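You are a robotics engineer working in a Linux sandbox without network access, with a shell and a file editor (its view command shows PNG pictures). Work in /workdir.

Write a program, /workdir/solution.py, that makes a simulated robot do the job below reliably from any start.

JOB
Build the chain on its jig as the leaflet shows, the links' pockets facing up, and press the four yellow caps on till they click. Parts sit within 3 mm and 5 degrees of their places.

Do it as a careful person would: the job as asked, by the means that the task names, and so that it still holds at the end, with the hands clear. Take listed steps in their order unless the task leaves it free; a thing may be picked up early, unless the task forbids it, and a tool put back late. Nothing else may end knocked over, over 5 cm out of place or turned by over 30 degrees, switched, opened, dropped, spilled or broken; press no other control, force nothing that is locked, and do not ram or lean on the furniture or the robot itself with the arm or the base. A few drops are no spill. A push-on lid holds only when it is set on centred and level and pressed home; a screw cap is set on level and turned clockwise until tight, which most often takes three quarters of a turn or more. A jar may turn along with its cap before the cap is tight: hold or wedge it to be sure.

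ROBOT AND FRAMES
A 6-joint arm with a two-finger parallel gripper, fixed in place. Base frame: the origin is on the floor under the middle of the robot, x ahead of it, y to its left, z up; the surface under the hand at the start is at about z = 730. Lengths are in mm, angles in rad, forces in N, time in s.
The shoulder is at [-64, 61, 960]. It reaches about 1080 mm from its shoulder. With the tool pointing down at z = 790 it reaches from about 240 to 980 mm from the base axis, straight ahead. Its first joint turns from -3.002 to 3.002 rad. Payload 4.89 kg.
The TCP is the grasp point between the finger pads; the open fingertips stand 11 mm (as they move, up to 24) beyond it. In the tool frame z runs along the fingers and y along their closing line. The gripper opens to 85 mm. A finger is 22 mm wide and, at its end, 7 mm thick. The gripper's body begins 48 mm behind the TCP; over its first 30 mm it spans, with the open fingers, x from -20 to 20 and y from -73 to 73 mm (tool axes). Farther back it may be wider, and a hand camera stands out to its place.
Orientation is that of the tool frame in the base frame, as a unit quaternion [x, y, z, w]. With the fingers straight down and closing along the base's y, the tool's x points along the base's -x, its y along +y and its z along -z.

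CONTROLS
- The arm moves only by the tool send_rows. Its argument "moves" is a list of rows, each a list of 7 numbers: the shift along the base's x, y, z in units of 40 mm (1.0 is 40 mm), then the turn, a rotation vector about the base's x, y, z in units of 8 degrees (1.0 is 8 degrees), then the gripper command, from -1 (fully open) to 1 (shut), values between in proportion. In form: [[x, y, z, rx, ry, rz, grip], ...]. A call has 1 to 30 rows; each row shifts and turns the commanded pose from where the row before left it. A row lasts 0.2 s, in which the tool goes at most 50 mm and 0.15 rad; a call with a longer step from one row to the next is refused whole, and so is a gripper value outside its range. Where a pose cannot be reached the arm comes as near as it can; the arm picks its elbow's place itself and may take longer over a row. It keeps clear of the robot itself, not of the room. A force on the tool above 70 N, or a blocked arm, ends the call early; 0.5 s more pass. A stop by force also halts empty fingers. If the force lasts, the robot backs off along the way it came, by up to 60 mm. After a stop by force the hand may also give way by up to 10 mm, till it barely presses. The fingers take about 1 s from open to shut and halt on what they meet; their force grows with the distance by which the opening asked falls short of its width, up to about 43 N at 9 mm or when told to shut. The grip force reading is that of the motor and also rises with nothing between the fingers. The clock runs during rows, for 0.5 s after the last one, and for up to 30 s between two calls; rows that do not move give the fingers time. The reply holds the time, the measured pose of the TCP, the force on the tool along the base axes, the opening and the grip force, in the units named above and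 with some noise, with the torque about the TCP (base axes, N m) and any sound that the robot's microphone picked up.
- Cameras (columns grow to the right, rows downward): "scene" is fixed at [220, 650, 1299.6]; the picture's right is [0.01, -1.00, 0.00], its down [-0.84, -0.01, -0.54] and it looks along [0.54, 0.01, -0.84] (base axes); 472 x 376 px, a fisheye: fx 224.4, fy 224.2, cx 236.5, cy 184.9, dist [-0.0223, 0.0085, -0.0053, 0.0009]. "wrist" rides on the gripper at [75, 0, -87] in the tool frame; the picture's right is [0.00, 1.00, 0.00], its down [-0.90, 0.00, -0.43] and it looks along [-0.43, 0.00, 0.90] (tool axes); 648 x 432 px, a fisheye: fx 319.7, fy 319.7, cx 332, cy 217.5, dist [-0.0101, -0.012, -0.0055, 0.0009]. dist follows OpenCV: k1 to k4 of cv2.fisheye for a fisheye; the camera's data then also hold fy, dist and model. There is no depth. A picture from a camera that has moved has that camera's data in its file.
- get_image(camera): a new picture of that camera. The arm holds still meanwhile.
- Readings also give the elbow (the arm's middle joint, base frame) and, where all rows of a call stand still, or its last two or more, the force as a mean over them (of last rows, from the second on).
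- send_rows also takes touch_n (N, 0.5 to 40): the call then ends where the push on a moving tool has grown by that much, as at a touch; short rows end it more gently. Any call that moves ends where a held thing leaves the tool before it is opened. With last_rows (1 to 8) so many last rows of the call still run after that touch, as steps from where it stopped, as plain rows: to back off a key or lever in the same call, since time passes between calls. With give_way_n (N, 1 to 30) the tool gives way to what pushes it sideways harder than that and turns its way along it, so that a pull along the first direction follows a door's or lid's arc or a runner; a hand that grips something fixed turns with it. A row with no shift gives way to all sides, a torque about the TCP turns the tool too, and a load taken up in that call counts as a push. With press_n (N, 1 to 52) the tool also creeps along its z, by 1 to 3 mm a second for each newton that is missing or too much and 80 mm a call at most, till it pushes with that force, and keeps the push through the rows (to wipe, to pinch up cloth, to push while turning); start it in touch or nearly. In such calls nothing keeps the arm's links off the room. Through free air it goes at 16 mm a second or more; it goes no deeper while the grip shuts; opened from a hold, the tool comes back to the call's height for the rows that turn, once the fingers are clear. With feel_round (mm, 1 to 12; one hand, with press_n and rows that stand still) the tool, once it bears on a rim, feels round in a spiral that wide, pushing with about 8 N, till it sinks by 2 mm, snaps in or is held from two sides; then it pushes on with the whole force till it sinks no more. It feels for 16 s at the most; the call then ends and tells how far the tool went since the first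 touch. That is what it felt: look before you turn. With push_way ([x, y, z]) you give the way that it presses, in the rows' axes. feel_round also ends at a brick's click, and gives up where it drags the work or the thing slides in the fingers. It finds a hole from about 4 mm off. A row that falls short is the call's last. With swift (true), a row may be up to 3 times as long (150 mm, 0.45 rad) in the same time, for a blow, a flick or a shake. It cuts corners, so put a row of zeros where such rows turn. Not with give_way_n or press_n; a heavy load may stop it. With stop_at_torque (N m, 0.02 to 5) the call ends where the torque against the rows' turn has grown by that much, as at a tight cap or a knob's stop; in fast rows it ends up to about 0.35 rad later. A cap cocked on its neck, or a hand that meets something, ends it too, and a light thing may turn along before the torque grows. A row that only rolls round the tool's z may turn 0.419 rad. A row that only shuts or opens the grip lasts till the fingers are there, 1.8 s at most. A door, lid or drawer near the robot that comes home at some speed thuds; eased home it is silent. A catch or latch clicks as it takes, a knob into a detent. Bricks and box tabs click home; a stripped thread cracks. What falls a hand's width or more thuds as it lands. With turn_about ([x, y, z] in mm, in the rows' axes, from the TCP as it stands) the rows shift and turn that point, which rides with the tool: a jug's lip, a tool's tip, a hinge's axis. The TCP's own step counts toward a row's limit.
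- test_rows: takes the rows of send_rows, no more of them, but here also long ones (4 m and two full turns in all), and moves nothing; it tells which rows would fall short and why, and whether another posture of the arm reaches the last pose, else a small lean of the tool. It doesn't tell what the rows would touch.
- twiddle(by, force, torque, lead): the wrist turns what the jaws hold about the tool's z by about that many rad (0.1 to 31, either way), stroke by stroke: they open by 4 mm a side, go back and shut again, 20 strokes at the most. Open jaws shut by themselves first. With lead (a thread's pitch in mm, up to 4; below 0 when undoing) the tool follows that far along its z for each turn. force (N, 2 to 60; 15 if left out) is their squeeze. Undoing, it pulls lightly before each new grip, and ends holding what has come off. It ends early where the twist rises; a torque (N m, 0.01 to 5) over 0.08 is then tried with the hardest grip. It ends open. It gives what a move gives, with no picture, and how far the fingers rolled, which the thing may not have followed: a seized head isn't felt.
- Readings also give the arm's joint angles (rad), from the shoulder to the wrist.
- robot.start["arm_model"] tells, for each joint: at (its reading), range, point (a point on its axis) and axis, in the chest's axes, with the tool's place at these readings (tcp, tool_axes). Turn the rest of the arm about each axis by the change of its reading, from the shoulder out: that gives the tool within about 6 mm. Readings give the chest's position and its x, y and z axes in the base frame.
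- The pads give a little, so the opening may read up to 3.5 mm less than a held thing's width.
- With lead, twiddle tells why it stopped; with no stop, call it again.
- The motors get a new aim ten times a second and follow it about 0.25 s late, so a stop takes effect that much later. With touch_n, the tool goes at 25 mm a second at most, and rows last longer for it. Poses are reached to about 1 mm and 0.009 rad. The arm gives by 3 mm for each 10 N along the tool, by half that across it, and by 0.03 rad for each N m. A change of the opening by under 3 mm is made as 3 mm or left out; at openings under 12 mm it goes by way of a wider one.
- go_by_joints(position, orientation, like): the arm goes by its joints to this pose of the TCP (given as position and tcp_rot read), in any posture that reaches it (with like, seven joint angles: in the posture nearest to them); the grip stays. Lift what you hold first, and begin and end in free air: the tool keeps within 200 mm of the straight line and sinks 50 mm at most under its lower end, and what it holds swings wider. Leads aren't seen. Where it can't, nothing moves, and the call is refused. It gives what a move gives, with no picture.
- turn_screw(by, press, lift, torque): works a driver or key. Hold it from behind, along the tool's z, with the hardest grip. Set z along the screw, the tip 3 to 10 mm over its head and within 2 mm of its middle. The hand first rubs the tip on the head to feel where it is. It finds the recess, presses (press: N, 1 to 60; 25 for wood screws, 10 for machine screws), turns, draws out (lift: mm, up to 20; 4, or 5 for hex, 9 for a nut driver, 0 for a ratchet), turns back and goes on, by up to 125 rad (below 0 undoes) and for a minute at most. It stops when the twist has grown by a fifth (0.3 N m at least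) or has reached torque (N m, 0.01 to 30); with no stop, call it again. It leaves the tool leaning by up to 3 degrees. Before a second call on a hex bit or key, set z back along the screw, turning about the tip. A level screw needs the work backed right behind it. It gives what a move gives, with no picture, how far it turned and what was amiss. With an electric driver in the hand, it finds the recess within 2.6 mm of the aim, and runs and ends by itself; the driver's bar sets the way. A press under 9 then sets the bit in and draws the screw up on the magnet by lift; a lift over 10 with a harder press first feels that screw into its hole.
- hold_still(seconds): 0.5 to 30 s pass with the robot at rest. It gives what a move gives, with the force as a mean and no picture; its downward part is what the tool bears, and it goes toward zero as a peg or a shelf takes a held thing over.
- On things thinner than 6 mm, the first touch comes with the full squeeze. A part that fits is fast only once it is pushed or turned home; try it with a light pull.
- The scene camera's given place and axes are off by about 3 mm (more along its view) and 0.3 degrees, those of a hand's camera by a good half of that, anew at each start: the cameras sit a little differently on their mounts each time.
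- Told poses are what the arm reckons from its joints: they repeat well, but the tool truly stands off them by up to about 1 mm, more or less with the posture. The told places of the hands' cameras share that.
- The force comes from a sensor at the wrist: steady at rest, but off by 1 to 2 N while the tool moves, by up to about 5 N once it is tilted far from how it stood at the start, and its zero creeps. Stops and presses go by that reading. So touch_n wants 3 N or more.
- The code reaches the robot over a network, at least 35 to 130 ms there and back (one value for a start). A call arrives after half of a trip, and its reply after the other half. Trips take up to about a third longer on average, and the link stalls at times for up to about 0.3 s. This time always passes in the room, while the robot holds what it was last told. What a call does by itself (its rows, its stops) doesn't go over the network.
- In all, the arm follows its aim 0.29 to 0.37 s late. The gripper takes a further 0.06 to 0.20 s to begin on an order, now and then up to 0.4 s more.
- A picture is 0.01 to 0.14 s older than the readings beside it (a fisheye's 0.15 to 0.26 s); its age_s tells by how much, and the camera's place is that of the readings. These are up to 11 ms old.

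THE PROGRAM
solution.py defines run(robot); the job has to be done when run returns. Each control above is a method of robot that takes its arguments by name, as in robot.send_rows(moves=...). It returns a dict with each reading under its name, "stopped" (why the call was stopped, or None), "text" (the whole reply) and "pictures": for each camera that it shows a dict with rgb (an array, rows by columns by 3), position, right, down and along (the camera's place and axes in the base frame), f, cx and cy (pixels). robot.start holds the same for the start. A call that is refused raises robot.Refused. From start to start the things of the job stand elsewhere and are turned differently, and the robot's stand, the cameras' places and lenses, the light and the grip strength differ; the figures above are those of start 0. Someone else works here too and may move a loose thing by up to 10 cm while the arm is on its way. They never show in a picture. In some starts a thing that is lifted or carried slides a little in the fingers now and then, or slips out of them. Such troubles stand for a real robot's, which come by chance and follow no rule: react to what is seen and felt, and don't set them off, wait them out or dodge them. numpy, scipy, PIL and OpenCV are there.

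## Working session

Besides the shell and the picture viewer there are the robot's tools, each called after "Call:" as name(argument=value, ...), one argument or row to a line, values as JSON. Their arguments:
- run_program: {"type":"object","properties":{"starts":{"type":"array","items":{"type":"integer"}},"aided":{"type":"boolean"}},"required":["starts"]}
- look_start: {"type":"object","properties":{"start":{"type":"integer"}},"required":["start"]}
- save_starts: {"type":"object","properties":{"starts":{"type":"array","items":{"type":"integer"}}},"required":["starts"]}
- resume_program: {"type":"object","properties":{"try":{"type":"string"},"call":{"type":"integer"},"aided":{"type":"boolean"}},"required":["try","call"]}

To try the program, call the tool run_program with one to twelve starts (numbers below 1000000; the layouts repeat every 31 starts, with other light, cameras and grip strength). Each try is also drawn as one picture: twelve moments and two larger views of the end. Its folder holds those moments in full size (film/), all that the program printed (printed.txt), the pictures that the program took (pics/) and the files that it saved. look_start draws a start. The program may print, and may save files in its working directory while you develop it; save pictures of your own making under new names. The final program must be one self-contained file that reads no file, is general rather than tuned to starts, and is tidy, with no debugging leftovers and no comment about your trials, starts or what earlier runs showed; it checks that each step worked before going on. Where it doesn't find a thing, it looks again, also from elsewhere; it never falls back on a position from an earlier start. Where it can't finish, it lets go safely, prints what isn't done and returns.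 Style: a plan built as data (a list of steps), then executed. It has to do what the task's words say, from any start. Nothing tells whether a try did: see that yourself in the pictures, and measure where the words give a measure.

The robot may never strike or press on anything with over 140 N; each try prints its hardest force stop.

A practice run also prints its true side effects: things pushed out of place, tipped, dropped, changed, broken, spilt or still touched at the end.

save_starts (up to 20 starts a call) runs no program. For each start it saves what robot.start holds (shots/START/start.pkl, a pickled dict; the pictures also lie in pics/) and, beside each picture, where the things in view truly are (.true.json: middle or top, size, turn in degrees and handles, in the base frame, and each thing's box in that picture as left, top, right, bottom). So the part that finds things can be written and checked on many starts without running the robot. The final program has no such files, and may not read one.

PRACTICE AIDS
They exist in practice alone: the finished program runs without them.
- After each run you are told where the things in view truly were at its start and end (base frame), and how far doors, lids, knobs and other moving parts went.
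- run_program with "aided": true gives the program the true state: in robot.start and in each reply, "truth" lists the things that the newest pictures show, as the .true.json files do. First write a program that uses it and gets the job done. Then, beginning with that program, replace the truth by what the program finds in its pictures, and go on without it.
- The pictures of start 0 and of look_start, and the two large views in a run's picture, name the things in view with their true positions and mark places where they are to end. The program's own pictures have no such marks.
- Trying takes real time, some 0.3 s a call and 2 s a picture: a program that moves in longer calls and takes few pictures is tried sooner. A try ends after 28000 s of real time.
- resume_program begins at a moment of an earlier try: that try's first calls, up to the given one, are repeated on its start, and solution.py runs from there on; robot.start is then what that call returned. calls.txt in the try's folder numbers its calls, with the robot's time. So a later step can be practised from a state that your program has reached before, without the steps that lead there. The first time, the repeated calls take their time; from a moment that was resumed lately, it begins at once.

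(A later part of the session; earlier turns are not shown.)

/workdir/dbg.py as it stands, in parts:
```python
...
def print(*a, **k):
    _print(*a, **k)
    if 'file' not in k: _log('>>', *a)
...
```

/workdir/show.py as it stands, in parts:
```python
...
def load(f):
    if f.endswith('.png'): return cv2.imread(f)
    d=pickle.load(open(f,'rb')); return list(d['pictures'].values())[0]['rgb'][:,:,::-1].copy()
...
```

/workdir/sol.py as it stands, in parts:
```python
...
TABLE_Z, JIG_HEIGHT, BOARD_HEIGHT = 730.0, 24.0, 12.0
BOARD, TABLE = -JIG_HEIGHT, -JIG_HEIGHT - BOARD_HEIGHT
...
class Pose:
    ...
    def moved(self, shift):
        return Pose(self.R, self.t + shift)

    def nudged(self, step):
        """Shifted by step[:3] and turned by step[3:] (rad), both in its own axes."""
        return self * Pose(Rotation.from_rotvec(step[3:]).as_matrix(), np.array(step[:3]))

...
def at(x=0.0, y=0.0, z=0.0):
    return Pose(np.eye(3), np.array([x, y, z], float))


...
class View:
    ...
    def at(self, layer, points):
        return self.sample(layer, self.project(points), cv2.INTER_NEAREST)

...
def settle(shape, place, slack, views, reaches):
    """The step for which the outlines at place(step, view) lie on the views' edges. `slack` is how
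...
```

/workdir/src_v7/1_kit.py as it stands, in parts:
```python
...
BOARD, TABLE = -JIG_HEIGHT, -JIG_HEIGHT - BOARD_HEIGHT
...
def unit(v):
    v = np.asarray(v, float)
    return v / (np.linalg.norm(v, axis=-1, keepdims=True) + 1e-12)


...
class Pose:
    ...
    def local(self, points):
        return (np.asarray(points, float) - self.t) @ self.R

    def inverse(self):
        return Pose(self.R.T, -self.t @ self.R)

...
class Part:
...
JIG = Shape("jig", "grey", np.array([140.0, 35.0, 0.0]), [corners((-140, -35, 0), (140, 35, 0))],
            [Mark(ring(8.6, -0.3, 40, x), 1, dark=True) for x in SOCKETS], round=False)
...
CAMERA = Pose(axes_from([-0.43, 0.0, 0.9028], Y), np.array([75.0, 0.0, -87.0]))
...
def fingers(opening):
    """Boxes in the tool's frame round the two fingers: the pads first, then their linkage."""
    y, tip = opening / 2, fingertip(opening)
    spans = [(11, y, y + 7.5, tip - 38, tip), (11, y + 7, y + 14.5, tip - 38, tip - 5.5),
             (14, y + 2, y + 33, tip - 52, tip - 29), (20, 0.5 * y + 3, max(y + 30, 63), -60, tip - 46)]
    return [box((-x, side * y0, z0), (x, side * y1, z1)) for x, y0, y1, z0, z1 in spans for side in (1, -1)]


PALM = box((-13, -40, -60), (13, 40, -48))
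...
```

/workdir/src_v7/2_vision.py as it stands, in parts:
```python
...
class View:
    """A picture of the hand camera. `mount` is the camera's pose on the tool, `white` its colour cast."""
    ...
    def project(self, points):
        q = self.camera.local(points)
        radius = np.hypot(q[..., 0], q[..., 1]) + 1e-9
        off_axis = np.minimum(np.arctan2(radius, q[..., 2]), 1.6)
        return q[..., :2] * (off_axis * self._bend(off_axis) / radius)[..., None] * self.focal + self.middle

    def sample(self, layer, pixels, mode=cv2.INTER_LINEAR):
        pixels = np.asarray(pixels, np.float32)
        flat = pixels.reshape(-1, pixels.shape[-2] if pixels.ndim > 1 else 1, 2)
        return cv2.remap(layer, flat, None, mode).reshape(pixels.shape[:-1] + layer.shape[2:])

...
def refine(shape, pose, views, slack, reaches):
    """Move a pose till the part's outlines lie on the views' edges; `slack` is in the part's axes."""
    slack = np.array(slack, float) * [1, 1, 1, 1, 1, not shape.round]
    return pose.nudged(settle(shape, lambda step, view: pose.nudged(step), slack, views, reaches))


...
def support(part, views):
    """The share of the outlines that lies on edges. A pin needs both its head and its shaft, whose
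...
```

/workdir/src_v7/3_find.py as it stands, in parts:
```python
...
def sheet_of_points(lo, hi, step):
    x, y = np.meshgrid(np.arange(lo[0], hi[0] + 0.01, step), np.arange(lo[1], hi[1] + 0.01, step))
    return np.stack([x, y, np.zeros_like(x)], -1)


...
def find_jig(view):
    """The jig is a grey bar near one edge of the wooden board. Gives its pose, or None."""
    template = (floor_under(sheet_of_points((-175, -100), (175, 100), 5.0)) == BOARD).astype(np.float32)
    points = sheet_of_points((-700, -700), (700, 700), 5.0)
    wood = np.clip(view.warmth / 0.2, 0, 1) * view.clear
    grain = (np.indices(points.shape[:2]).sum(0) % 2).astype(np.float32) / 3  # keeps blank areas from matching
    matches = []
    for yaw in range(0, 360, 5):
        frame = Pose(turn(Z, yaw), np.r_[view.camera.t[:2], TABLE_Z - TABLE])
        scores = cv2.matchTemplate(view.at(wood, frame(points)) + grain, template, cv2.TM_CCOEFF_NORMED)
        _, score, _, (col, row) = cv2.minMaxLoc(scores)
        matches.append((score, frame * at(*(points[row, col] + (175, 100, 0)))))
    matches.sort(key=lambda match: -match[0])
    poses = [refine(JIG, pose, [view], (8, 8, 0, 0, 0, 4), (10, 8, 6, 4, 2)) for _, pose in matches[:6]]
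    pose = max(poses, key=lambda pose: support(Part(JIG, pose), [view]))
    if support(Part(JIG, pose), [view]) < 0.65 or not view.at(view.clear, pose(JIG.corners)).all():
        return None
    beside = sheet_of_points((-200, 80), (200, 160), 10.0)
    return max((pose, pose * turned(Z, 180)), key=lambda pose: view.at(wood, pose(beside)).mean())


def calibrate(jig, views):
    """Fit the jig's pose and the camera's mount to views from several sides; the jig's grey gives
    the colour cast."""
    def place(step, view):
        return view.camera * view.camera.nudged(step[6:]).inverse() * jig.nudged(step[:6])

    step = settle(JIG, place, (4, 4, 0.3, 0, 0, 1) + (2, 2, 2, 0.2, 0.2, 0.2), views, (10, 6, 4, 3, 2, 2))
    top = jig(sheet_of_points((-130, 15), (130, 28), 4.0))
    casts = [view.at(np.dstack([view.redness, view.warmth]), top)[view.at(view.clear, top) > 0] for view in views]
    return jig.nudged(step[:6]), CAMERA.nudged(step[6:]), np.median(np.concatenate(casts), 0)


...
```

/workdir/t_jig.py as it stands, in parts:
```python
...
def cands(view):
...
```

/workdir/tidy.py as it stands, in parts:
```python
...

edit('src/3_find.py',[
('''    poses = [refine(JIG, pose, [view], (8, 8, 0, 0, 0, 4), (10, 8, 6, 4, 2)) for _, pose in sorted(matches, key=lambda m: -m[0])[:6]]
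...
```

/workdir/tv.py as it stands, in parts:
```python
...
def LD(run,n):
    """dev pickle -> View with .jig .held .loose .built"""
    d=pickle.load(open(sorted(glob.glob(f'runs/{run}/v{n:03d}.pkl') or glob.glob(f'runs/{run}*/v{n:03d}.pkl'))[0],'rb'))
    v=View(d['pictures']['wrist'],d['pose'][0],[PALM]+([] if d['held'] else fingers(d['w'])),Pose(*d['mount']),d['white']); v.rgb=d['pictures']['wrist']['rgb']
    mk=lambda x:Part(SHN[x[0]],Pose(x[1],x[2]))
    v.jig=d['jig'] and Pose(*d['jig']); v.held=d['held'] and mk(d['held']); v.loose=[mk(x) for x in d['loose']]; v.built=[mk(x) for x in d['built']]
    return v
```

View /workdir/pics/a.png

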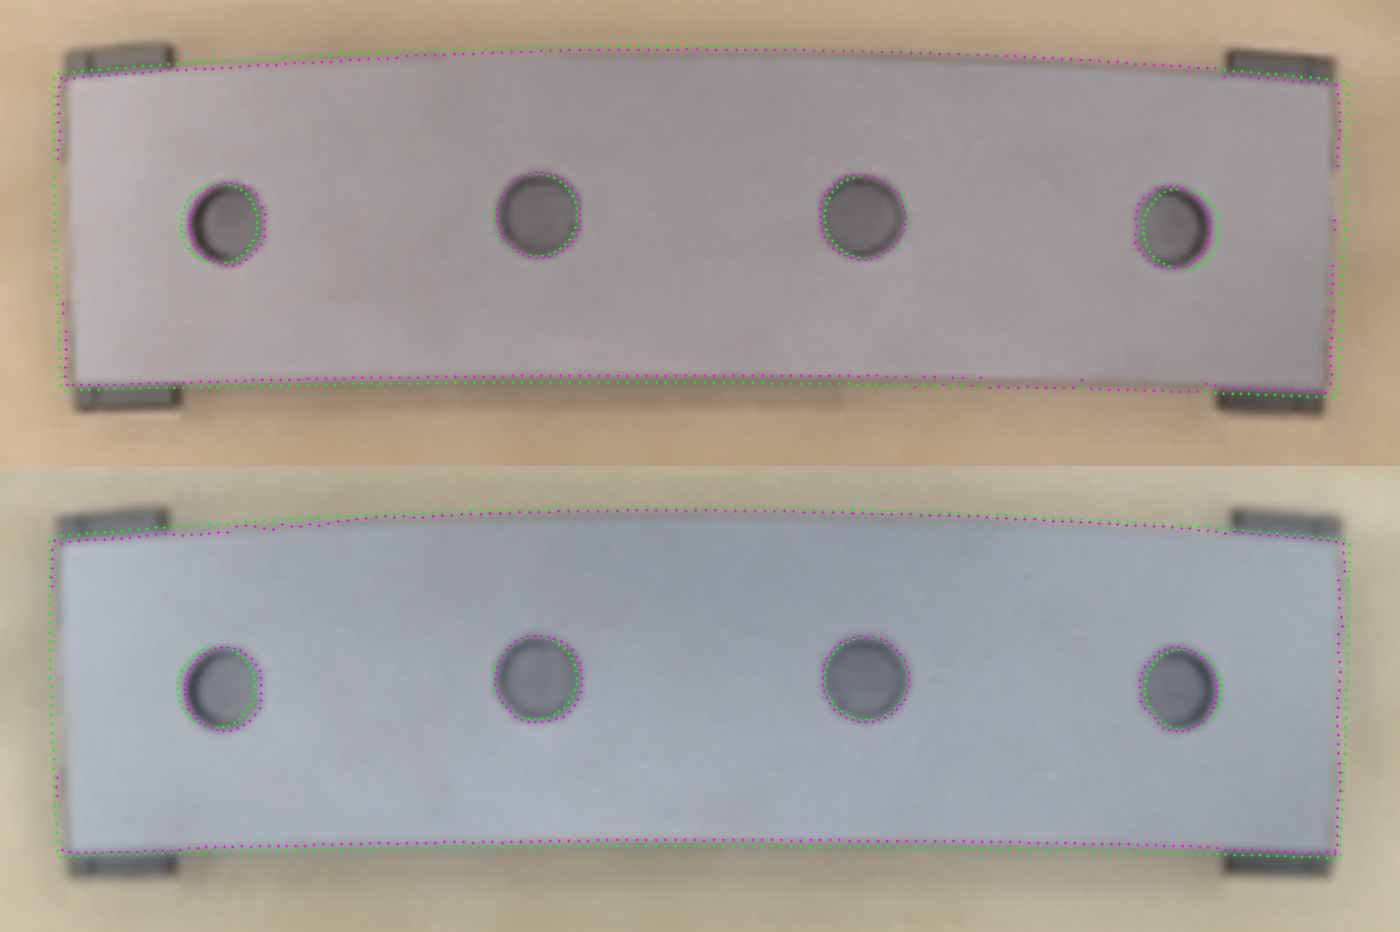

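```bash
cd /workdir && cat > t_jig2.py <<'E'
from tv import *
import re,sys,time,os
exec(open('t_jig.py').read().split("for run,n in")[0].split("import re,sys,time")[1])
from multiprocessing import Pool
def one(d):
    run=os.path.basename(d); out=[]
    fs=sorted(glob.glob(d+'/v0*.pkl'))
    last=LD(run,min(len(fs),14)); m=CAMERA.inverse()*(last.tool.inverse()*last.camera)
    for n in range(1,6):
        v=LD(run,n)
        if v.jig is None or abs(v.jig.local(v.camera.t)[2]-335)>10: continue
        res=[]
        for sc,p in cands(v):
            q0=refine(JIG,p,[v],(8,8,0,0,0,4),(10,8,6,4,2)); q=refine(JIG,p,[v],(8,8,3,0,0,4),(10,8,6,4,2))
            res.append((support(Part(JIG,q),[v]),support(Part(JIG,q0),[v]),q))
        b=max(res,key=lambda r:r[0]); false=[r[0] for r in res if np.linalg.norm(r[2].t-b[2].t)>10]
        return '%s n%d fixed %.2f free %.2f dz %.1f false %.2f | mount %s rot %s jigz %.1f'%(run,n,b[1],b[0],b[2].t[2]-766,max(false,default=0),m.t.round(1),np.degrees(Rotation.from_matrix(m.R).as_rotvec()).round(2),last.jig.t[2] if last.jig else 0)
    return run+' none'
ds=sorted(glob.glob('runs/01[89]_start*')+glob.glob('runs/02*_start*'))
with Pool(2) as P:
    for l in sorted(P.map(one,ds),key=lambda l:l.split('fixed')[-1]): print(l)
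E
OMP_NUM_THREADS=1 python3 t_jig2.py
```

```text
021_start122 n3 fixed 0.55 free 0.89 dz -7.9 false 0.18 | mount [-0.  0.  0.] rot [ 0.  0. -0.] jigz 0.0
021_start124 n2 fixed 0.61 free 0.89 dz -6.2 false 0.00 | mount [-0.  0.  0.] rot [ 0.  0. -0.] jigz 0.0
021_start110 n2 fixed 0.68 free 0.85 dz -4.8 false 0.10 | mount [ 1.2  0.5 -2.9] rot [-0.33  0.24 -0.07] jigz 765.9
020_start88 n4 fixed 0.70 free 0.83 dz -4.9 false 0.19 | mount [ 1.1  0.5 -1.8] rot [-0.14 -0.16 -0.13] jigz 766.0
019_start66 n2 fixed 0.70 free 0.86 dz -5.1 false 0.26 | mount [ 0.3  1.1 -3.9] rot [-0.06  0.09  0.04] jigz 765.9
018_start28 n2 fixed 0.71 free 0.86 dz -4.9 false 0.00 | mount [ 0.7 -1.2 -3.8] rot [-0.15 -0.26 -0.01] jigz 765.9
020_start86 n2 fixed 0.71 free 0.88 dz -5.0 false 0.00 | mount [-1.4  1.2 -2.4] rot [0.03 0.11 0.2 ] jigz 765.9
019_start62 n2 fixed 0.72 free 0.81 dz -4.7 false 0.00 | mount [-0.8 -1.  -2.5] rot [-0.14  0.05 -0.1 ] jigz 766.0
018_start34 n2 fixed 0.72 free 0.86 dz -4.6 false 0.51 | mount [ 1.7 -1.4 -3.8] rot [-0.19 -0.14  0.1 ] jigz 765.9
021_start125 n2 fixed 0.73 free 0.80 dz -4.4 false 0.00 | mount [ 0.1 -1.5 -2.8] rot [-0.05  0.26 -0.08] jigz 766.0
021_start106 n2 fixed 0.75 free 0.83 dz -3.1 false 0.00 | mount [ 0.7 -0.7 -1.8] rot [-0.15  0.25 -0.17] jigz 766.0
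019_start75 n3 fixed 0.76 free 0.78 dz -1.6 false 0.00 | mount [ 1.  -0.4  0.2] rot [-0.24  0.12  0.11] jigz 766.0
019_start73 n3 fixed 0.76 free 0.81 dz -3.0 false 0.15 | mount [ 0.1  0.1 -0.9] rot [-0.22 -0.04 -0.24] jigz 766.0
019_start63 n2 fixed 0.77 free 0.81 dz -3.4 false 0.00 | mount [-0.6  0.  -1.4] rot [-0.18  0.01 -0.05] jigz 766.0
021_start100 n2 fixed 0.78 free 0.85 dz -2.8 false 0.10 | mount [ 0.5 -1.  -1.5] rot [-0.05  0.3   0.14] jigz 766.0
020_start80 n2 fixed 0.78 free 0.85 dz -3.2 false 0.22 | mount [ 1.2  1.6 -1.6] rot [-0.15  0.21 -0.05] jigz 766.0
020_start85 n2 fixed 0.80 free 0.81 dz -1.0 false 0.10 | mount [-0.6  1.5  2.4] rot [-0.17 -0.04 -0.06] jigz 766.0
021_start123 n3 fixed 0.80 free 0.88 dz -3.3 false 0.14 | mount [ 1.2  0.2 -2.3] rot [-0.21  0.13 -0.02] jigz 766.0
020_start82 n2 fixed 0.81 free 0.81 dz -0.8 false 0.27 | mount [-1.8 -0.5  0.7] rot [-0.2   0.12 -0.13] jigz 766.0
021_start104 n4 fixed 0.82 free 0.85 dz 1.9 false 0.18 | mount [1.2 1.5 4.3] rot [ 0.03 -0.13  0.23] jigz 766.1
020_start83 n4 fixed 0.82 free 0.86 dz -1.9 false 0.15 | mount [-0.8 -0.7 -0.7] rot [-0.18  0.03 -0.1 ] jigz 766.0
019_start72 n2 fixed 0.82 free 0.86 dz -2.0 false 0.00 | mount [ 1.9 -0.3 -0.1] rot [-0.03  0.11  0.09] jigz 766.0
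019_start64 n2 fixed 0.82 free 0.87 dz -3.0 false 0.21 | mount [-0.   0.1 -1.5] rot [-0.06 -0.14 -0.06] jigz 766.0
020_start81 n3 fixed 0.82 free 0.88 dz -2.6 false 0.00 | mount [ 0.  -2.4 -2.1] rot [-0.21 -0.06 -0.1 ] jigz 766.0
018_start40 n3 fixed 0.82 free 0.89 dz -2.7 false 0.00 | mount [ 0.2  2.2 -1.2] rot [-0.37 -0.02  0.33] jigz 766.0
021_start109 n2 fixed 0.83 free 0.85 dz -1.1 false 0.15 | mount [-0.1  0.6  0.6] rot [-0.17  0.13  0.31] jigz 766.0
018_start27 n2 fixed 0.83 free 0.86 dz -1.7 false 0.18 | mount [ 1.  -0.  -0.3] rot [-0.03  0.1   0.12] jigz 766.0
021_start101 n2 fixed 0.83 free 0.90 dz -2.9 false 0.05 | mount [ 1.8  0.3 -2. ] rot [-0.38  0.17 -0.07] jigz 766.0
020_start93 n4 fixed 0.84 free 0.84 dz 0.0 false 0.00 | mount [-0.5 -1.1  1.6] rot [-0.25 -0.1   0.07] jigz 766.0
019_start76 n2 fixed 0.84 free 0.89 dz -2.4 false 0.14 | mount [ 0.4 -0.7 -1.6] rot [-0.22  0.06 -0.04] jigz 766.0
021_start117 n3 fixed 0.85 free 0.87 dz -1.2 false 0.00 | mount [ 0.3 -0.9 -0.3] rot [-0.19  0.19 -0.17] jigz 766.0
020_start92 n3 fixed 0.85 free 0.88 dz -1.9 false 0.09 | mount [-0.9  0.7 -0.8] rot [-0.11 -0.07  0.  ] jigz 766.0
020_start94 n2 fixed 0.86 free 0.86 dz -0.3 false 0.18 | mount [ 0.8 -1.   0.5] rot [-0.17 -0.06  0.08] jigz 766.0
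019_start69 n2 fixed 0.86 free 0.89 dz -2.0 false 0.05 | mount [-2.3  0.8 -1.1] rot [-0.07  0.04 -0.16] jigz 766.0
019_start77 n4 fixed 0.87 free 0.88 dz -0.7 false 0.30 | mount [ 0.1 -0.5  0.4] rot [-0.23  0.19 -0.04] jigz 766.0
018_start43 n3 fixed 0.87 free 0.88 dz -1.1 false 0.14 | mount [0.1 0.2 1.6] rot [-0.15 -0.01  0.09] jigz 766.0
020_start79 n2 fixed 0.87 free 0.89 dz -1.5 false 0.10 | mount [ 1.2 -0.6 -0.9] rot [-0.34  0.01 -0.11] jigz 766.0
019_start78 n2 fixed 0.88 free 0.88 dz -0.2 false 0.30 | mount [2.  0.9 0.6] rot [-0.15  0.15  0.16] jigz 766.0
019_start70 n2 fixed 0.88 free 0.88 dz 0.6 false 0.00 | mount [ 1.1 -1.8  1.8] rot [-0.03 -0.06  0.27] jigz 766.1
020_start91 n2 fixed 0.88 free 0.89 dz -1.1 false 0.16 | mount [ 0.9 -0.3 -0.2] rot [-0.2  -0.09 -0.22] jigz 766.0
021_start119 n4 fixed 0.89 free 0.90 dz -0.6 false 0.21 | mount [-0.1 -0.   1.6] rot [-0.15 -0.14  0.15] jigz 766.0
018_start25 n4 fixed 0.91 free 0.91 dz 0.0 false 0.00 | mount [ 0.7 -0.8  1.7] rot [-0.14  0.11 -0.09] jigz 766.0
```

```bash
cd /workdir && python3 - <<'E'
import re
p='src/3_find.py'; s=open(p).read()
old=s[s.index("    poses = [refine(JIG, pose, [view], (8, 8, 0"):s.index("    beside = sheet_of_points((-200, 80)")]
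new='''    poses = [refine(JIG, pose, [view], (8, 8, 6, 0, 0, 4), (10, 8, 6, 4, 2)) for _, pose in matches[:6]]
    pose = max(poses, key=lambda pose: support(Part(JIG, pose), [view]))
    if support(Part(JIG, pose), [view]) < 0.6 or not view.at(view.clear, pose(JIG.corners)).all():
        return None
    pose = pose.moved((TABLE_Z - TABLE - pose.t[2]) * Z)  # the fit's height only makes up for the camera's
'''
s=s.replace(old,new)
open(p,'w').write(s)
E
./build.sh dbg.py
cat > t_cal.py <<'E'
from tv import *
import sol,os,sys
from multiprocessing import Pool
def cal(jig,views,slack,reaches):
    def place(step, view):
        return view.camera * view.camera.nudged(step[6:]).inverse() * jig.nudged(step[:6])
    step = settle(JIG, place, slack, views, reaches)
    return jig.nudged(step[:6]), step[6:]
def one(run):
    vs=[LD(run,n) for n in range(1,12)]
    k=max(i for i,v in enumerate(vs) if np.allclose(v.tool.inverse()(v.camera.t),CAMERA.t,atol=1e-6))
    ov,views=vs[k-4],vs[k-3:k+1]; out=run
    for slack,reaches in (((4,4,.3,0,0,1,2,2,2,.2,.2,.2),(10,6,4,3,2,2)),((4,4,.3,0,0,1,2,2,4,.2,.2,.2),(14,10,6,4,3,2,2))):
        ref=None; out+='\n   '
        for off in ((0,0,0),(0,0,6),(0,0,-6),(3,3,9),(-3,3,-9)):
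            for v in [ov]+views: v.camera=v.tool*CAMERA*at(*off)
            jig=find_jig(ov)
            if not jig: out+=' NOJIG'; continue
            j,st=cal(jig,views,slack,reaches); m=st[:3]+off
            if ref is None: ref=j,m; out+=' mount %s'%m.round(1)
            else: out+=' | dj %.2f dm %s'%(np.linalg.norm(j.t-ref[0].t),(m-ref[1]).round(1))
    return out
with Pool(2) as P:
    for l in P.map(one,['021_start110','019_start66','021_start104','019_start75','018_start25','018_start34']): print(l)
E
OMP_NUM_THREADS=1 python3 t_cal.py
```

```text
021_start110
    mount [ 1.2  0.5 -2.9] | dj 0.12 dm [-0.  -0.1  0.1] | dj 0.12 dm [ 0.   0.  -0.1] | dj 0.15 dm [0.1 0.  0.2] | dj 0.21 dm [-0.1  0.2 -0.2]
    mount [ 1.2  0.5 -3. ] | dj 0.03 dm [-0. -0.  0.] | dj 0.03 dm [ 0.  0. -0.] | dj 0.02 dm [0.1 0.1 0. ] | dj 0.07 dm [-0.1  0.1 -0.1]
019_start66
    mount [ 0.3  1.1 -3.9] | dj 0.12 dm [ 0.  -0.   0.2] | dj 0.12 dm [-0.   0.  -0.2] | dj 0.15 dm [0.1 0.  0.2] | dj 0.21 dm [-0.1  0.1 -0.3]
    mount [ 0.3  1.1 -4. ] | dj 0.03 dm [-0. -0.  0.] | dj 0.03 dm [-0.  0. -0.] | dj 0.02 dm [0.1 0.1 0. ] | dj 0.07 dm [-0.1  0.1 -0.1]
021_start104
    mount [1.2 1.4 4.3] | dj 0.12 dm [-0.  -0.   0.1] | dj 0.12 dm [ 0.   0.1 -0.1] | dj 0.15 dm [0.1 0.  0.2] | dj 0.21 dm [-0.1  0.1 -0.2]
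    mount [1.1 1.4 4.4] | dj 0.03 dm [ 0. -0.  0.] | dj 0.03 dm [ 0.  0. -0.] | dj 0.02 dm [0.1 0.1 0. ] | dj 0.07 dm [-0.   0.1 -0.1]
019_start75
    mount [ 1.  -0.4  0.2] | dj 0.12 dm [-0.1 -0.1  0.2] | dj 0.12 dm [ 0.1  0.1 -0.2] | dj 0.15 dm [ 0.  -0.   0.2] | dj 0.21 dm [ 0.   0.2 -0.3]
    mount [ 1.  -0.4  0.2] | dj 0.03 dm [-0.  -0.   0.1] | dj 0.03 dm [ 0.  0. -0.] | dj 0.02 dm [ 0.2  0.1 -0. ] | dj 0.07 dm [-0.1  0.1 -0.1]
018_start25
    mount [ 0.7 -0.8  1.7] | dj 0.12 dm [ 0.  -0.1  0.1] | dj 0.12 dm [-0.   0.1 -0.1] | dj 0.15 dm [ 0.1 -0.   0.2] | dj 0.21 dm [-0.   0.2 -0.3]
    mount [ 0.7 -0.8  1.8] | dj 0.03 dm [ 0. -0.  0.] | dj 0.03 dm [ 0.  0. -0.] | dj 0.02 dm [0.1 0.1 0. ] | dj 0.07 dm [-0.1  0.1 -0.1]
018_start34
    mount [ 1.7 -1.4 -3.8] | dj 0.12 dm [-0.  -0.1  0.1] | dj 0.12 dm [ 0.   0.1 -0.2] | dj 0.15 dm [0.1 0.  0.2] | dj 0.21 dm [-0.1  0.1 -0.2]
    mount [ 1.7 -1.3 -3.9] | dj 0.03 dm [ 0. -0.  0.] | dj 0.03 dm [ 0.  0. -0.] | dj 0.02 dm [0.1 0.1 0. ] | dj 0.07 dm [-0.1  0.1 -0.1]
```

Call:
save_starts(
  starts=[316,347,378,409,440,471,502,533,564,595,626,657,688,719,750,781,812,843,874,905],
)

```text
shots/316: start.pkl, pics/000_scene.true.json, pics/000_wrist.true.json
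shots/347: start.pkl, pics/000_scene.true.json, pics/000_wrist.true.json
shots/378: start.pkl, pics/000_scene.true.json, pics/000_wrist.true.json
shots/409: start.pkl, pics/000_scene.true.json, pics/000_wrist.true.json
shots/440: start.pkl, pics/000_scene.true.json, pics/000_wrist.true.json
shots/471: start.pkl, pics/000_scene.true.json, pics/000_wrist.true.json
shots/502: start.pkl, pics/000_scene.true.json, pics/000_wrist.true.json
shots/533: start.pkl, pics/000_scene.true.json, pics/000_wrist.true.json
shots/564: start.pkl, pics/000_scene.true.json, pics/000_wrist.true.json
shots/595: start.pkl, pics/000_scene.true.json, pics/000_wrist.true.json
shots/626: start.pkl, pics/000_scene.true.json, pics/000_wrist.true.json
shots/657: start.pkl, pics/000_scene.true.json, pics/000_wrist.true.json
shots/688: start.pkl, pics/000_scene.true.json, pics/000_wrist.true.json
shots/719: start.pkl, pics/000_scene.true.json, pics/000_wrist.true.json
shots/750: start.pkl, pics/000_scene.true.json, pics/000_wrist.true.json
shots/781: start.pkl, pics/000_scene.true.json, pics/000_wrist.true.json
shots/812: start.pkl, pics/000_scene.true.json, pics/000_wrist.true.json
shots/843: start.pkl, pics/000_scene.true.json, pics/000_wrist.true.json
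shots/874: start.pkl, pics/000_scene.true.json, pics/000_wrist.true.json
shots/905: start.pkl, pics/000_scene.true.json, pics/000_wrist.true.json
```

```bash
cd /workdir && sed -i 's/(4, 4, 0.3, 0, 0, 1) + (2, 2, 2, 0.2, 0.2, 0.2), views, (10, 6, 4, 3, 2, 2))/(4, 4, 0.3, 0, 0, 1) + (2, 2, 4, 0.2, 0.2, 0.2), views, (14, 10, 6, 4, 3, 2, 2))/' src/3_find.py && grep -n "settle(JIG" src/3_find.py && ./build.sh dbg.py && cat > t_cam.py <<'E'
"""camera statistics from start pictures (shots/N) or run overviews"""
from tv import *
import sys,os
from multiprocessing import Pool
def stats(v,jig):
    top=jig(sheet_of_points((-130,15),(130,28),4.0)); ok=v.at(v.clear,top)>0
    a,b,l=[np.median(v.at(x,top)[ok]) for x in (v.redness,v.warmth,v.light)]
    wood=jig(sheet_of_points((-300,-58),(300,-48),4.0)+BOARD*Z); ok=v.at(v.clear,wood)>0
    wl=np.median(v.at(v.image[...,0],wood)[ok]); wb=np.median(v.at(v.warmth,wood)[ok])-b
    tab=jig(sheet_of_points((-200,-200),(200,-130),2.0)+TABLE*Z); ok=v.at(v.clear,tab)>0
    g=v.rgb.astype(np.float32).mean(2); hp=g-cv2.GaussianBlur(g,(0,0),1.5); noise=np.std(v.at(hp,tab)[ok])/ (np.median(v.at(g,tab)[ok])+25)
    # blur: board edge steepness
    e=jig(np.c_[np.linspace(-200,200,60),np.full(60,-65.),np.full(60,BOARD)]); px=v.project(e); n=unit(v.project(e+jig.R[:,1])-px); st=np.arange(-7,7.1,.5)
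    pr=v.sample(v.rgb[...,0].astype(np.float32),px[:,None]+st[:,None]*n[:,None]); d=np.diff(pr,axis=1).max(1)*2; w=np.median((pr[:,-3:].mean(1)-pr[:,:3].mean(1))/d)
    return 'cast %5.2f %5.2f jig %3.0f woodR %3.0f woodb %.2f noise %.3f blur %.2f f %.0f'%(a,b,l,wl,wb,noise,w,v.focal[0])
def shot(n):
    s=pickle.load(open(f'shots/{n}/start.pkl','rb')); pic=s['pictures']['wrist']
    v=View(pic,s['position'],[PALM]+fingers(85)); v.rgb=pic['rgb']
    jig=find_jig(v)
    if not jig: return f'{n} NOJIG'
    q=refine(JIG,jig,[v],(8,8,6,0,0,4),(6,4,2))
    return '%s dz %5.1f sup %.2f '%(n,q.t[2]-766,support(Part(JIG,q),[v]))+stats(v,q)
def run(d):
    r=os.path.basename(d)
    for n in range(1,6):
        v=LD(r,n)
        if v.jig is not None and abs(v.jig.local(v.camera.t)[2]-335)<10: return r+' '+stats(v,v.jig)
if __name__=='__main__':
  with Pool(2) as P:
    if sys.argv[1]=='runs': L=P.map(run,sorted(glob.glob('runs/01[6-9]_start*')+glob.glob('runs/02*_start*')))
    else: L=P.map(shot,sys.argv[1:])
  print('\n'.join(L))
E
OMP_NUM_THREADS=1 python3 t_cam.py $(seq 316 31 905) | tee cam_shots.txt; OMP_NUM_THREADS=1 python3 t_cam.py runs > cam_runs.txt; python3 - <<'E'
import numpy as np,re
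A=np.array([[float(x) for x in re.findall(r'-?\d+\.?\d*',l.split('cast')[1])] for l in open('/workdir/cam_runs.txt')])
print(len(A)); print('min',A.min(0)); print('max',A.max(0))
E
```

```text
66:    step = settle(JIG, place, (4, 4, 0.3, 0, 0, 1) + (2, 2, 4, 0.2, 0.2, 0.2), views, (14, 10, 6, 4, 3, 2, 2))
316 dz  -1.1 sup 0.98 cast -0.04 -0.04 jig 167 woodR 252 woodb 0.25 noise 0.010 blur 1.83 f 320
347 NOJIG
378 dz  -4.2 sup 0.96 cast -0.03 -0.03 jig 133 woodR 194 woodb 0.25 noise 0.005 blur 2.37 f 320
409 dz   0.9 sup 0.93 cast  0.00 -0.03 jig 120 woodR 198 woodb 0.26 noise 0.005 blur 2.24 f 320
440 NOJIG
471 NOJIG
502 NOJIG
533 dz  -2.7 sup 0.96 cast -0.01 -0.07 jig 123 woodR 200 woodb 0.26 noise 0.009 blur 2.26 f 320
564 dz  -1.2 sup 0.98 cast -0.02 -0.04 jig 147 woodR 236 woodb 0.26 noise 0.007 blur 1.90 f 320
595 dz  -0.6 sup 0.97 cast  0.00  0.00 jig 147 woodR 239 woodb 0.24 noise 0.009 blur 2.18 f 320
626 NOJIG
657 dz  -1.9 sup 0.96 cast -0.02 -0.06 jig 131 woodR 206 woodb 0.25 noise 0.010 blur 3.06 f 320
688 dz  -5.5 sup 0.66 cast -0.00  0.00 jig 186 woodR 255 woodb 0.19 noise 0.005 blur 1.25 f 320
719 NOJIG
750 NOJIG
781 NOJIG
812 NOJIG
843 NOJIG
874 dz  -0.3 sup 0.97 cast -0.01 -0.11 jig 109 woodR 164 woodb 0.26 noise 0.006 blur 2.52 f 320
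905 NOJIG
54
min [-7.00e-02 -1.20e-01  1.26e+02  1.56e+02  2.20e-01  4.00e-03  1.57e+00
  3.20e+02]
max [8.00e-02 6.00e-02 2.46e+02 2.54e+02 2.70e-01 2.50e-02 2.88e+00 3.20e+02]
```

```bash
cd /workdir && python3 - <<'E'
import cv2,numpy as np
ims=[]
for n in range(316,906,31):
    im=cv2.resize(cv2.imread(f'shots/{n}/pics/000_wrist.png'),(324,216),interpolation=cv2.INTER_AREA); cv2.putText(im,str(n),(5,20),0,0.6,(0,255,0),2); ims.append(im)
cv2.imwrite('pics/a.png',np.vstack([np.hstack(ims[i:i+5]) for i in range(0,20,5)]))
E
```

```text
(no output)
```

View /workdir/pics/a.png

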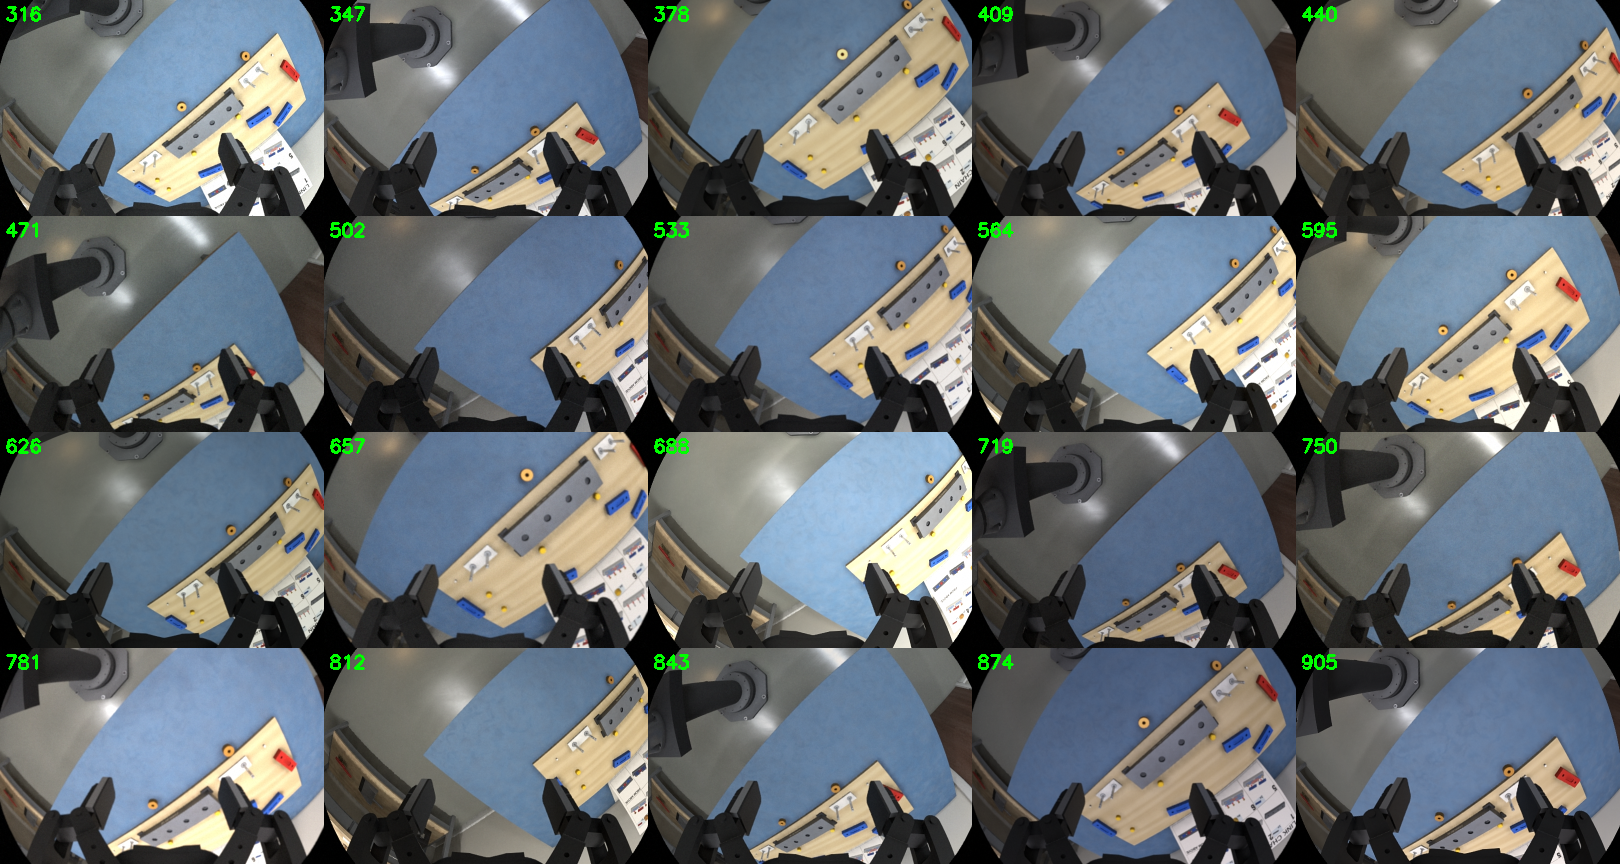

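Call:
save_starts(
  starts=[1000,1001,1002,1003,1004,1005,1006,1007,1008,1009,1010,1011,1012,1013,1014,1015,1016,1017,1018,1019],
)

```text
shots/1000: start.pkl, pics/000_scene.true.json, pics/000_wrist.true.json
shots/1001: start.pkl, pics/000_scene.true.json, pics/000_wrist.true.json
shots/1002: start.pkl, pics/000_scene.true.json, pics/000_wrist.true.json
shots/1003: start.pkl, pics/000_scene.true.json, pics/000_wrist.true.json
shots/1004: start.pkl, pics/000_scene.true.json, pics/000_wrist.true.json
shots/1005: start.pkl, pics/000_scene.true.json, pics/000_wrist.true.json
shots/1006: start.pkl, pics/000_scene.true.json, pics/000_wrist.true.json
shots/1007: start.pkl, pics/000_scene.true.json, pics/000_wrist.true.json
shots/1008: start.pkl, pics/000_scene.true.json, pics/000_wrist.true.json
shots/1009: start.pkl, pics/000_scene.true.json, pics/000_wrist.true.json
shots/1010: start.pkl, pics/000_scene.true.json, pics/000_wrist.true.json
shots/1011: start.pkl, pics/000_scene.true.json, pics/000_wrist.true.json
shots/1012: start.pkl, pics/000_scene.true.json, pics/000_wrist.true.json
shots/1013: start.pkl, pics/000_scene.true.json, pics/000_wrist.true.json
shots/1014: start.pkl, pics/000_scene.true.json, pics/000_wrist.true.json
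shots/1015: start.pkl, pics/000_scene.true.json, pics/000_wrist.true.json
shots/1016: start.pkl, pics/000_scene.true.json, pics/000_wrist.true.json
shots/1017: start.pkl, pics/000_scene.true.json, pics/000_wrist.true.json
shots/1018: start.pkl, pics/000_scene.true.json, pics/000_wrist.true.json
shots/1019: start.pkl, pics/000_scene.true.json, pics/000_wrist.true.json
```

Call:
save_starts(
  starts=[1020,1021,1022,1023,1024,1025,1026,1027,1028,1029,1030,1031,1032,1033,1034,1035,1036,1037,1038,1039],
)

```text
shots/1020: start.pkl, pics/000_scene.true.json, pics/000_wrist.true.json
shots/1021: start.pkl, pics/000_scene.true.json, pics/000_wrist.true.json
shots/1022: start.pkl, pics/000_scene.true.json, pics/000_wrist.true.json
shots/1023: start.pkl, pics/000_scene.true.json, pics/000_wrist.true.json
shots/1024: start.pkl, pics/000_scene.true.json, pics/000_wrist.true.json
shots/1025: start.pkl, pics/000_scene.true.json, pics/000_wrist.true.json
shots/1026: start.pkl, pics/000_scene.true.json, pics/000_wrist.true.json
shots/1027: start.pkl, pics/000_scene.true.json, pics/000_wrist.true.json
shots/1028: start.pkl, pics/000_scene.true.json, pics/000_wrist.true.json
shots/1029: start.pkl, pics/000_scene.true.json, pics/000_wrist.true.json
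shots/1030: start.pkl, pics/000_scene.true.json, pics/000_wrist.true.json
shots/1031: start.pkl, pics/000_scene.true.json, pics/000_wrist.true.json
shots/1032: start.pkl, pics/000_scene.true.json, pics/000_wrist.true.json
shots/1033: start.pkl, pics/000_scene.true.json, pics/000_wrist.true.json
shots/1034: start.pkl, pics/000_scene.true.json, pics/000_wrist.true.json
shots/1035: start.pkl, pics/000_scene.true.json, pics/000_wrist.true.json
shots/1036: start.pkl, pics/000_scene.true.json, pics/000_wrist.true.json
shots/1037: start.pkl, pics/000_scene.true.json, pics/000_wrist.true.json
shots/1038: start.pkl, pics/000_scene.true.json, pics/000_wrist.true.json
shots/1039: start.pkl, pics/000_scene.true.json, pics/000_wrist.true.json
```

Call:
save_starts(
  starts=[1040,1041,1042,1043,1044,1045,1046,1047,1048,1049,1050,1051,1052,1053,1054,1055,1056,1057,1058,1059],
)

```text
shots/1040: start.pkl, pics/000_scene.true.json, pics/000_wrist.true.json
shots/1041: start.pkl, pics/000_scene.true.json, pics/000_wrist.true.json
shots/1042: start.pkl, pics/000_scene.true.json, pics/000_wrist.true.json
shots/1043: start.pkl, pics/000_scene.true.json, pics/000_wrist.true.json
shots/1044: start.pkl, pics/000_scene.true.json, pics/000_wrist.true.json
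shots/1045: start.pkl, pics/000_scene.true.json, pics/000_wrist.true.json
shots/1046: start.pkl, pics/000_scene.true.json, pics/000_wrist.true.json
shots/1047: start.pkl, pics/000_scene.true.json, pics/000_wrist.true.json
shots/1048: start.pkl, pics/000_scene.true.json, pics/000_wrist.true.json
shots/1049: start.pkl, pics/000_scene.true.json, pics/000_wrist.true.json
shots/1050: start.pkl, pics/000_scene.true.json, pics/000_wrist.true.json
shots/1051: start.pkl, pics/000_scene.true.json, pics/000_wrist.true.json
shots/1052: start.pkl, pics/000_scene.true.json, pics/000_wrist.true.json
shots/1053: start.pkl, pics/000_scene.true.json, pics/000_wrist.true.json
shots/1054: start.pkl, pics/000_scene.true.json, pics/000_wrist.true.json
shots/1055: start.pkl, pics/000_scene.true.json, pics/000_wrist.true.json
shots/1056: start.pkl, pics/000_scene.true.json, pics/000_wrist.true.json
shots/1057: start.pkl, pics/000_scene.true.json, pics/000_wrist.true.json
shots/1058: start.pkl, pics/000_scene.true.json, pics/000_wrist.true.json
shots/1059: start.pkl, pics/000_scene.true.json, pics/000_wrist.true.json
```

Call:
save_starts(
  starts=[1060,1061,1062,1063,1064,1065,1066,1067,1068,1069,1070,1071,1072,1073,1074,1075,1076,1077,1078,1079],
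)

```text
shots/1060: start.pkl, pics/000_scene.true.json, pics/000_wrist.true.json
shots/1061: start.pkl, pics/000_scene.true.json, pics/000_wrist.true.json
shots/1062: start.pkl, pics/000_scene.true.json, pics/000_wrist.true.json
shots/1063: start.pkl, pics/000_scene.true.json, pics/000_wrist.true.json
shots/1064: start.pkl, pics/000_scene.true.json, pics/000_wrist.true.json
shots/1065: start.pkl, pics/000_scene.true.json, pics/000_wrist.true.json
shots/1066: start.pkl, pics/000_scene.true.json, pics/000_wrist.true.json
shots/1067: start.pkl, pics/000_scene.true.json, pics/000_wrist.true.json
shots/1068: start.pkl, pics/000_scene.true.json, pics/000_wrist.true.json
shots/1069: start.pkl, pics/000_scene.true.json, pics/000_wrist.true.json
shots/1070: start.pkl, pics/000_scene.true.json, pics/000_wrist.true.json
shots/1071: start.pkl, pics/000_scene.true.json, pics/000_wrist.true.json
shots/1072: start.pkl, pics/000_scene.true.json, pics/000_wrist.true.json
shots/1073: start.pkl, pics/000_scene.true.json, pics/000_wrist.true.json
shots/1074: start.pkl, pics/000_scene.true.json, pics/000_wrist.true.json
shots/1075: start.pkl, pics/000_scene.true.json, pics/000_wrist.true.json
shots/1076: start.pkl, pics/000_scene.true.json, pics/000_wrist.true.json
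shots/1077: start.pkl, pics/000_scene.true.json, pics/000_wrist.true.json
shots/1078: start.pkl, pics/000_scene.true.json, pics/000_wrist.true.json
shots/1079: start.pkl, pics/000_scene.true.json, pics/000_wrist.true.json
```

Call:
save_starts(
  starts=[1080,1081,1082,1083,1084,1085,1086,1087,1088,1089,1090,1091,1092,1093,1094,1095,1096,1097,1098,1099],
)

```text
shots/1080: start.pkl, pics/000_scene.true.json, pics/000_wrist.true.json
shots/1081: start.pkl, pics/000_scene.true.json, pics/000_wrist.true.json
shots/1082: start.pkl, pics/000_scene.true.json, pics/000_wrist.true.json
shots/1083: start.pkl, pics/000_scene.true.json, pics/000_wrist.true.json
shots/1084: start.pkl, pics/000_scene.true.json, pics/000_wrist.true.json
shots/1085: start.pkl, pics/000_scene.true.json, pics/000_wrist.true.json
shots/1086: start.pkl, pics/000_scene.true.json, pics/000_wrist.true.json
shots/1087: start.pkl, pics/000_scene.true.json, pics/000_wrist.true.json
shots/1088: start.pkl, pics/000_scene.true.json, pics/000_wrist.true.json
shots/1089: start.pkl, pics/000_scene.true.json, pics/000_wrist.true.json
shots/1090: start.pkl, pics/000_scene.true.json, pics/000_wrist.true.json
shots/1091: start.pkl, pics/000_scene.true.json, pics/000_wrist.true.json
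shots/1092: start.pkl, pics/000_scene.true.json, pics/000_wrist.true.json
shots/1093: start.pkl, pics/000_scene.true.json, pics/000_wrist.true.json
shots/1094: start.pkl, pics/000_scene.true.json, pics/000_wrist.true.json
shots/1095: start.pkl, pics/000_scene.true.json, pics/000_wrist.true.json
shots/1096: start.pkl, pics/000_scene.true.json, pics/000_wrist.true.json
shots/1097: start.pkl, pics/000_scene.true.json, pics/000_wrist.true.json
shots/1098: start.pkl, pics/000_scene.true.json, pics/000_wrist.true.json
shots/1099: start.pkl, pics/000_scene.true.json, pics/000_wrist.true.json
```

Call:
save_starts(
  starts=[1100,1101,1102,1103,1104,1105,1106,1107,1108,1109,1110,1111,1112,1113,1114,1115,1116,1117,1118,1119],
)

```text
shots/1100: start.pkl, pics/000_scene.true.json, pics/000_wrist.true.json
shots/1101: start.pkl, pics/000_scene.true.json, pics/000_wrist.true.json
shots/1102: start.pkl, pics/000_scene.true.json, pics/000_wrist.true.json
shots/1103: start.pkl, pics/000_scene.true.json, pics/000_wrist.true.json
shots/1104: start.pkl, pics/000_scene.true.json, pics/000_wrist.true.json
shots/1105: start.pkl, pics/000_scene.true.json, pics/000_wrist.true.json
shots/1106: start.pkl, pics/000_scene.true.json, pics/000_wrist.true.json
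shots/1107: start.pkl, pics/000_scene.true.json, pics/000_wrist.true.json
shots/1108: start.pkl, pics/000_scene.true.json, pics/000_wrist.true.json
shots/1109: start.pkl, pics/000_scene.true.json, pics/000_wrist.true.json
shots/1110: start.pkl, pics/000_scene.true.json, pics/000_wrist.true.json
shots/1111: start.pkl, pics/000_scene.true.json, pics/000_wrist.true.json
shots/1112: start.pkl, pics/000_scene.true.json, pics/000_wrist.true.json
shots/1113: start.pkl, pics/000_scene.true.json, pics/000_wrist.true.json
shots/1114: start.pkl, pics/000_scene.true.json, pics/000_wrist.true.json
shots/1115: start.pkl, pics/000_scene.true.json, pics/000_wrist.true.json
shots/1116: start.pkl, pics/000_scene.true.json, pics/000_wrist.true.json
shots/1117: start.pkl, pics/000_scene.true.json, pics/000_wrist.true.json
shots/1118: start.pkl, pics/000_scene.true.json, pics/000_wrist.true.json
shots/1119: start.pkl, pics/000_scene.true.json, pics/000_wrist.true.json
```

```bash
cd /workdir
cat > t_cam2.py <<'E'
from tv import *
import sys,os,json
from PIL import Image
def stats(f):
    rgb=np.array(Image.open(f).convert('RGB')); j=json.load(open(f[:-4]+'.json'))
    g=rgb.astype(np.float32).mean(2); r,c=np.indices(g.shape); inside=np.hypot(c-332,r-217)<300
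    L=np.log(cv2.GaussianBlur(rgb.astype(np.float32),(0,0),2)+6); a=L[...,0]-L[...,1]; b=L[...,1]-L[...,2]
    tab=cv2.erode(np.uint8((a<-.08)&(b<-.06)&(b>-.45)&(g>50)&inside),np.ones((15,15)))>0
    hp=g-cv2.GaussianBlur(g,(0,0),1.5); noise=1.48*np.median(abs(hp[tab]))/(np.median(g[tab])+25)
    s1=cv2.GaussianBlur(g,(0,0),.5); s2=cv2.GaussianBlur(g,(0,0),2.5)
    m=lambda s:np.hypot(cv2.Sobel(s,-1,1,0),cv2.Sobel(s,-1,0,1))
    m1,m2=m(s1),m(s2); e=(m2>np.percentile(m2[inside],98))&inside&(m2>=cv2.dilate(m2,np.ones((1,3))))
    return [g[inside].mean(),np.median(g[tab]),np.median(a[tab]),np.median(b[tab]),noise*100,np.median(cv2.dilate(m1,np.ones((3,3)))[e]/m2[e])]
names='mean table a b noise sharp'.split()
S={int(d.split('/')[1]):stats(d+'/pics/000_wrist.png') for d in glob.glob('shots/*') if os.path.exists(d+'/pics/000_wrist.png') and int(d.split('/')[1])>200}
R={d[5:]:stats(d+'/pics/000_wrist.png') for d in glob.glob('runs/01[6-9]_start*')+glob.glob('runs/02*_start*')}
for i,n in enumerate(names):
    o=sorted(S,key=lambda k:S[k][i]); q=sorted(R,key=lambda k:R[k][i])
    print(n,'| run %.2f..%.2f |'%(R[q[0]][i],R[q[-1]][i]),' '.join('%d:%.2f'%(k,S[k][i]) for k in o[:4]),'...',' '.join('%d:%.2f'%(k,S[k][i]) for k in o[-4:]))
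pickle.dump(S,open('cam2.pk','wb'))
E
python3 t_cam2.py
```

```text
mean | run 82.87..148.93 | 1085:79.49 1025:82.18 1054:82.34 719:84.35 ... 1093:140.50 316:142.35 1000:144.18 688:150.66
table | run 92.00..168.33 | 1025:88.67 1102:89.00 1046:97.33 1110:104.67 ... 1000:163.67 781:165.67 1012:172.00 688:187.00
a | run -0.28..-0.11 | 1063:-0.28 1049:-0.28 1094:-0.28 1037:-0.27 ... 1098:-0.17 1072:-0.15 1079:-0.15 1013:-0.15
b | run -0.28..-0.09 | 1037:-0.28 1062:-0.28 1063:-0.27 1088:-0.26 ... 1051:-0.17 688:-0.16 1079:-0.14 1096:-0.12
noise | run 0.38..1.64 | 1119:0.35 1028:0.37 1002:0.40 1024:0.40 ... 750:1.20 1041:1.26 1011:1.35 1070:1.51
sharp | run 2.33..3.28 | 1025:2.12 1119:2.16 657:2.18 1089:2.21 ... 1003:3.24 1072:3.25 1118:3.25 1109:3.26
numpy/_core/fromnumeric.py:3860: RuntimeWarning: Mean of empty slice.
  return _methods._mean(a, axis=axis, dtype=dtype,
numpy/_core/_methods.py:144: RuntimeWarning: invalid value encountered in divide
  ret = ret.dtype.type(ret / rcount)
```

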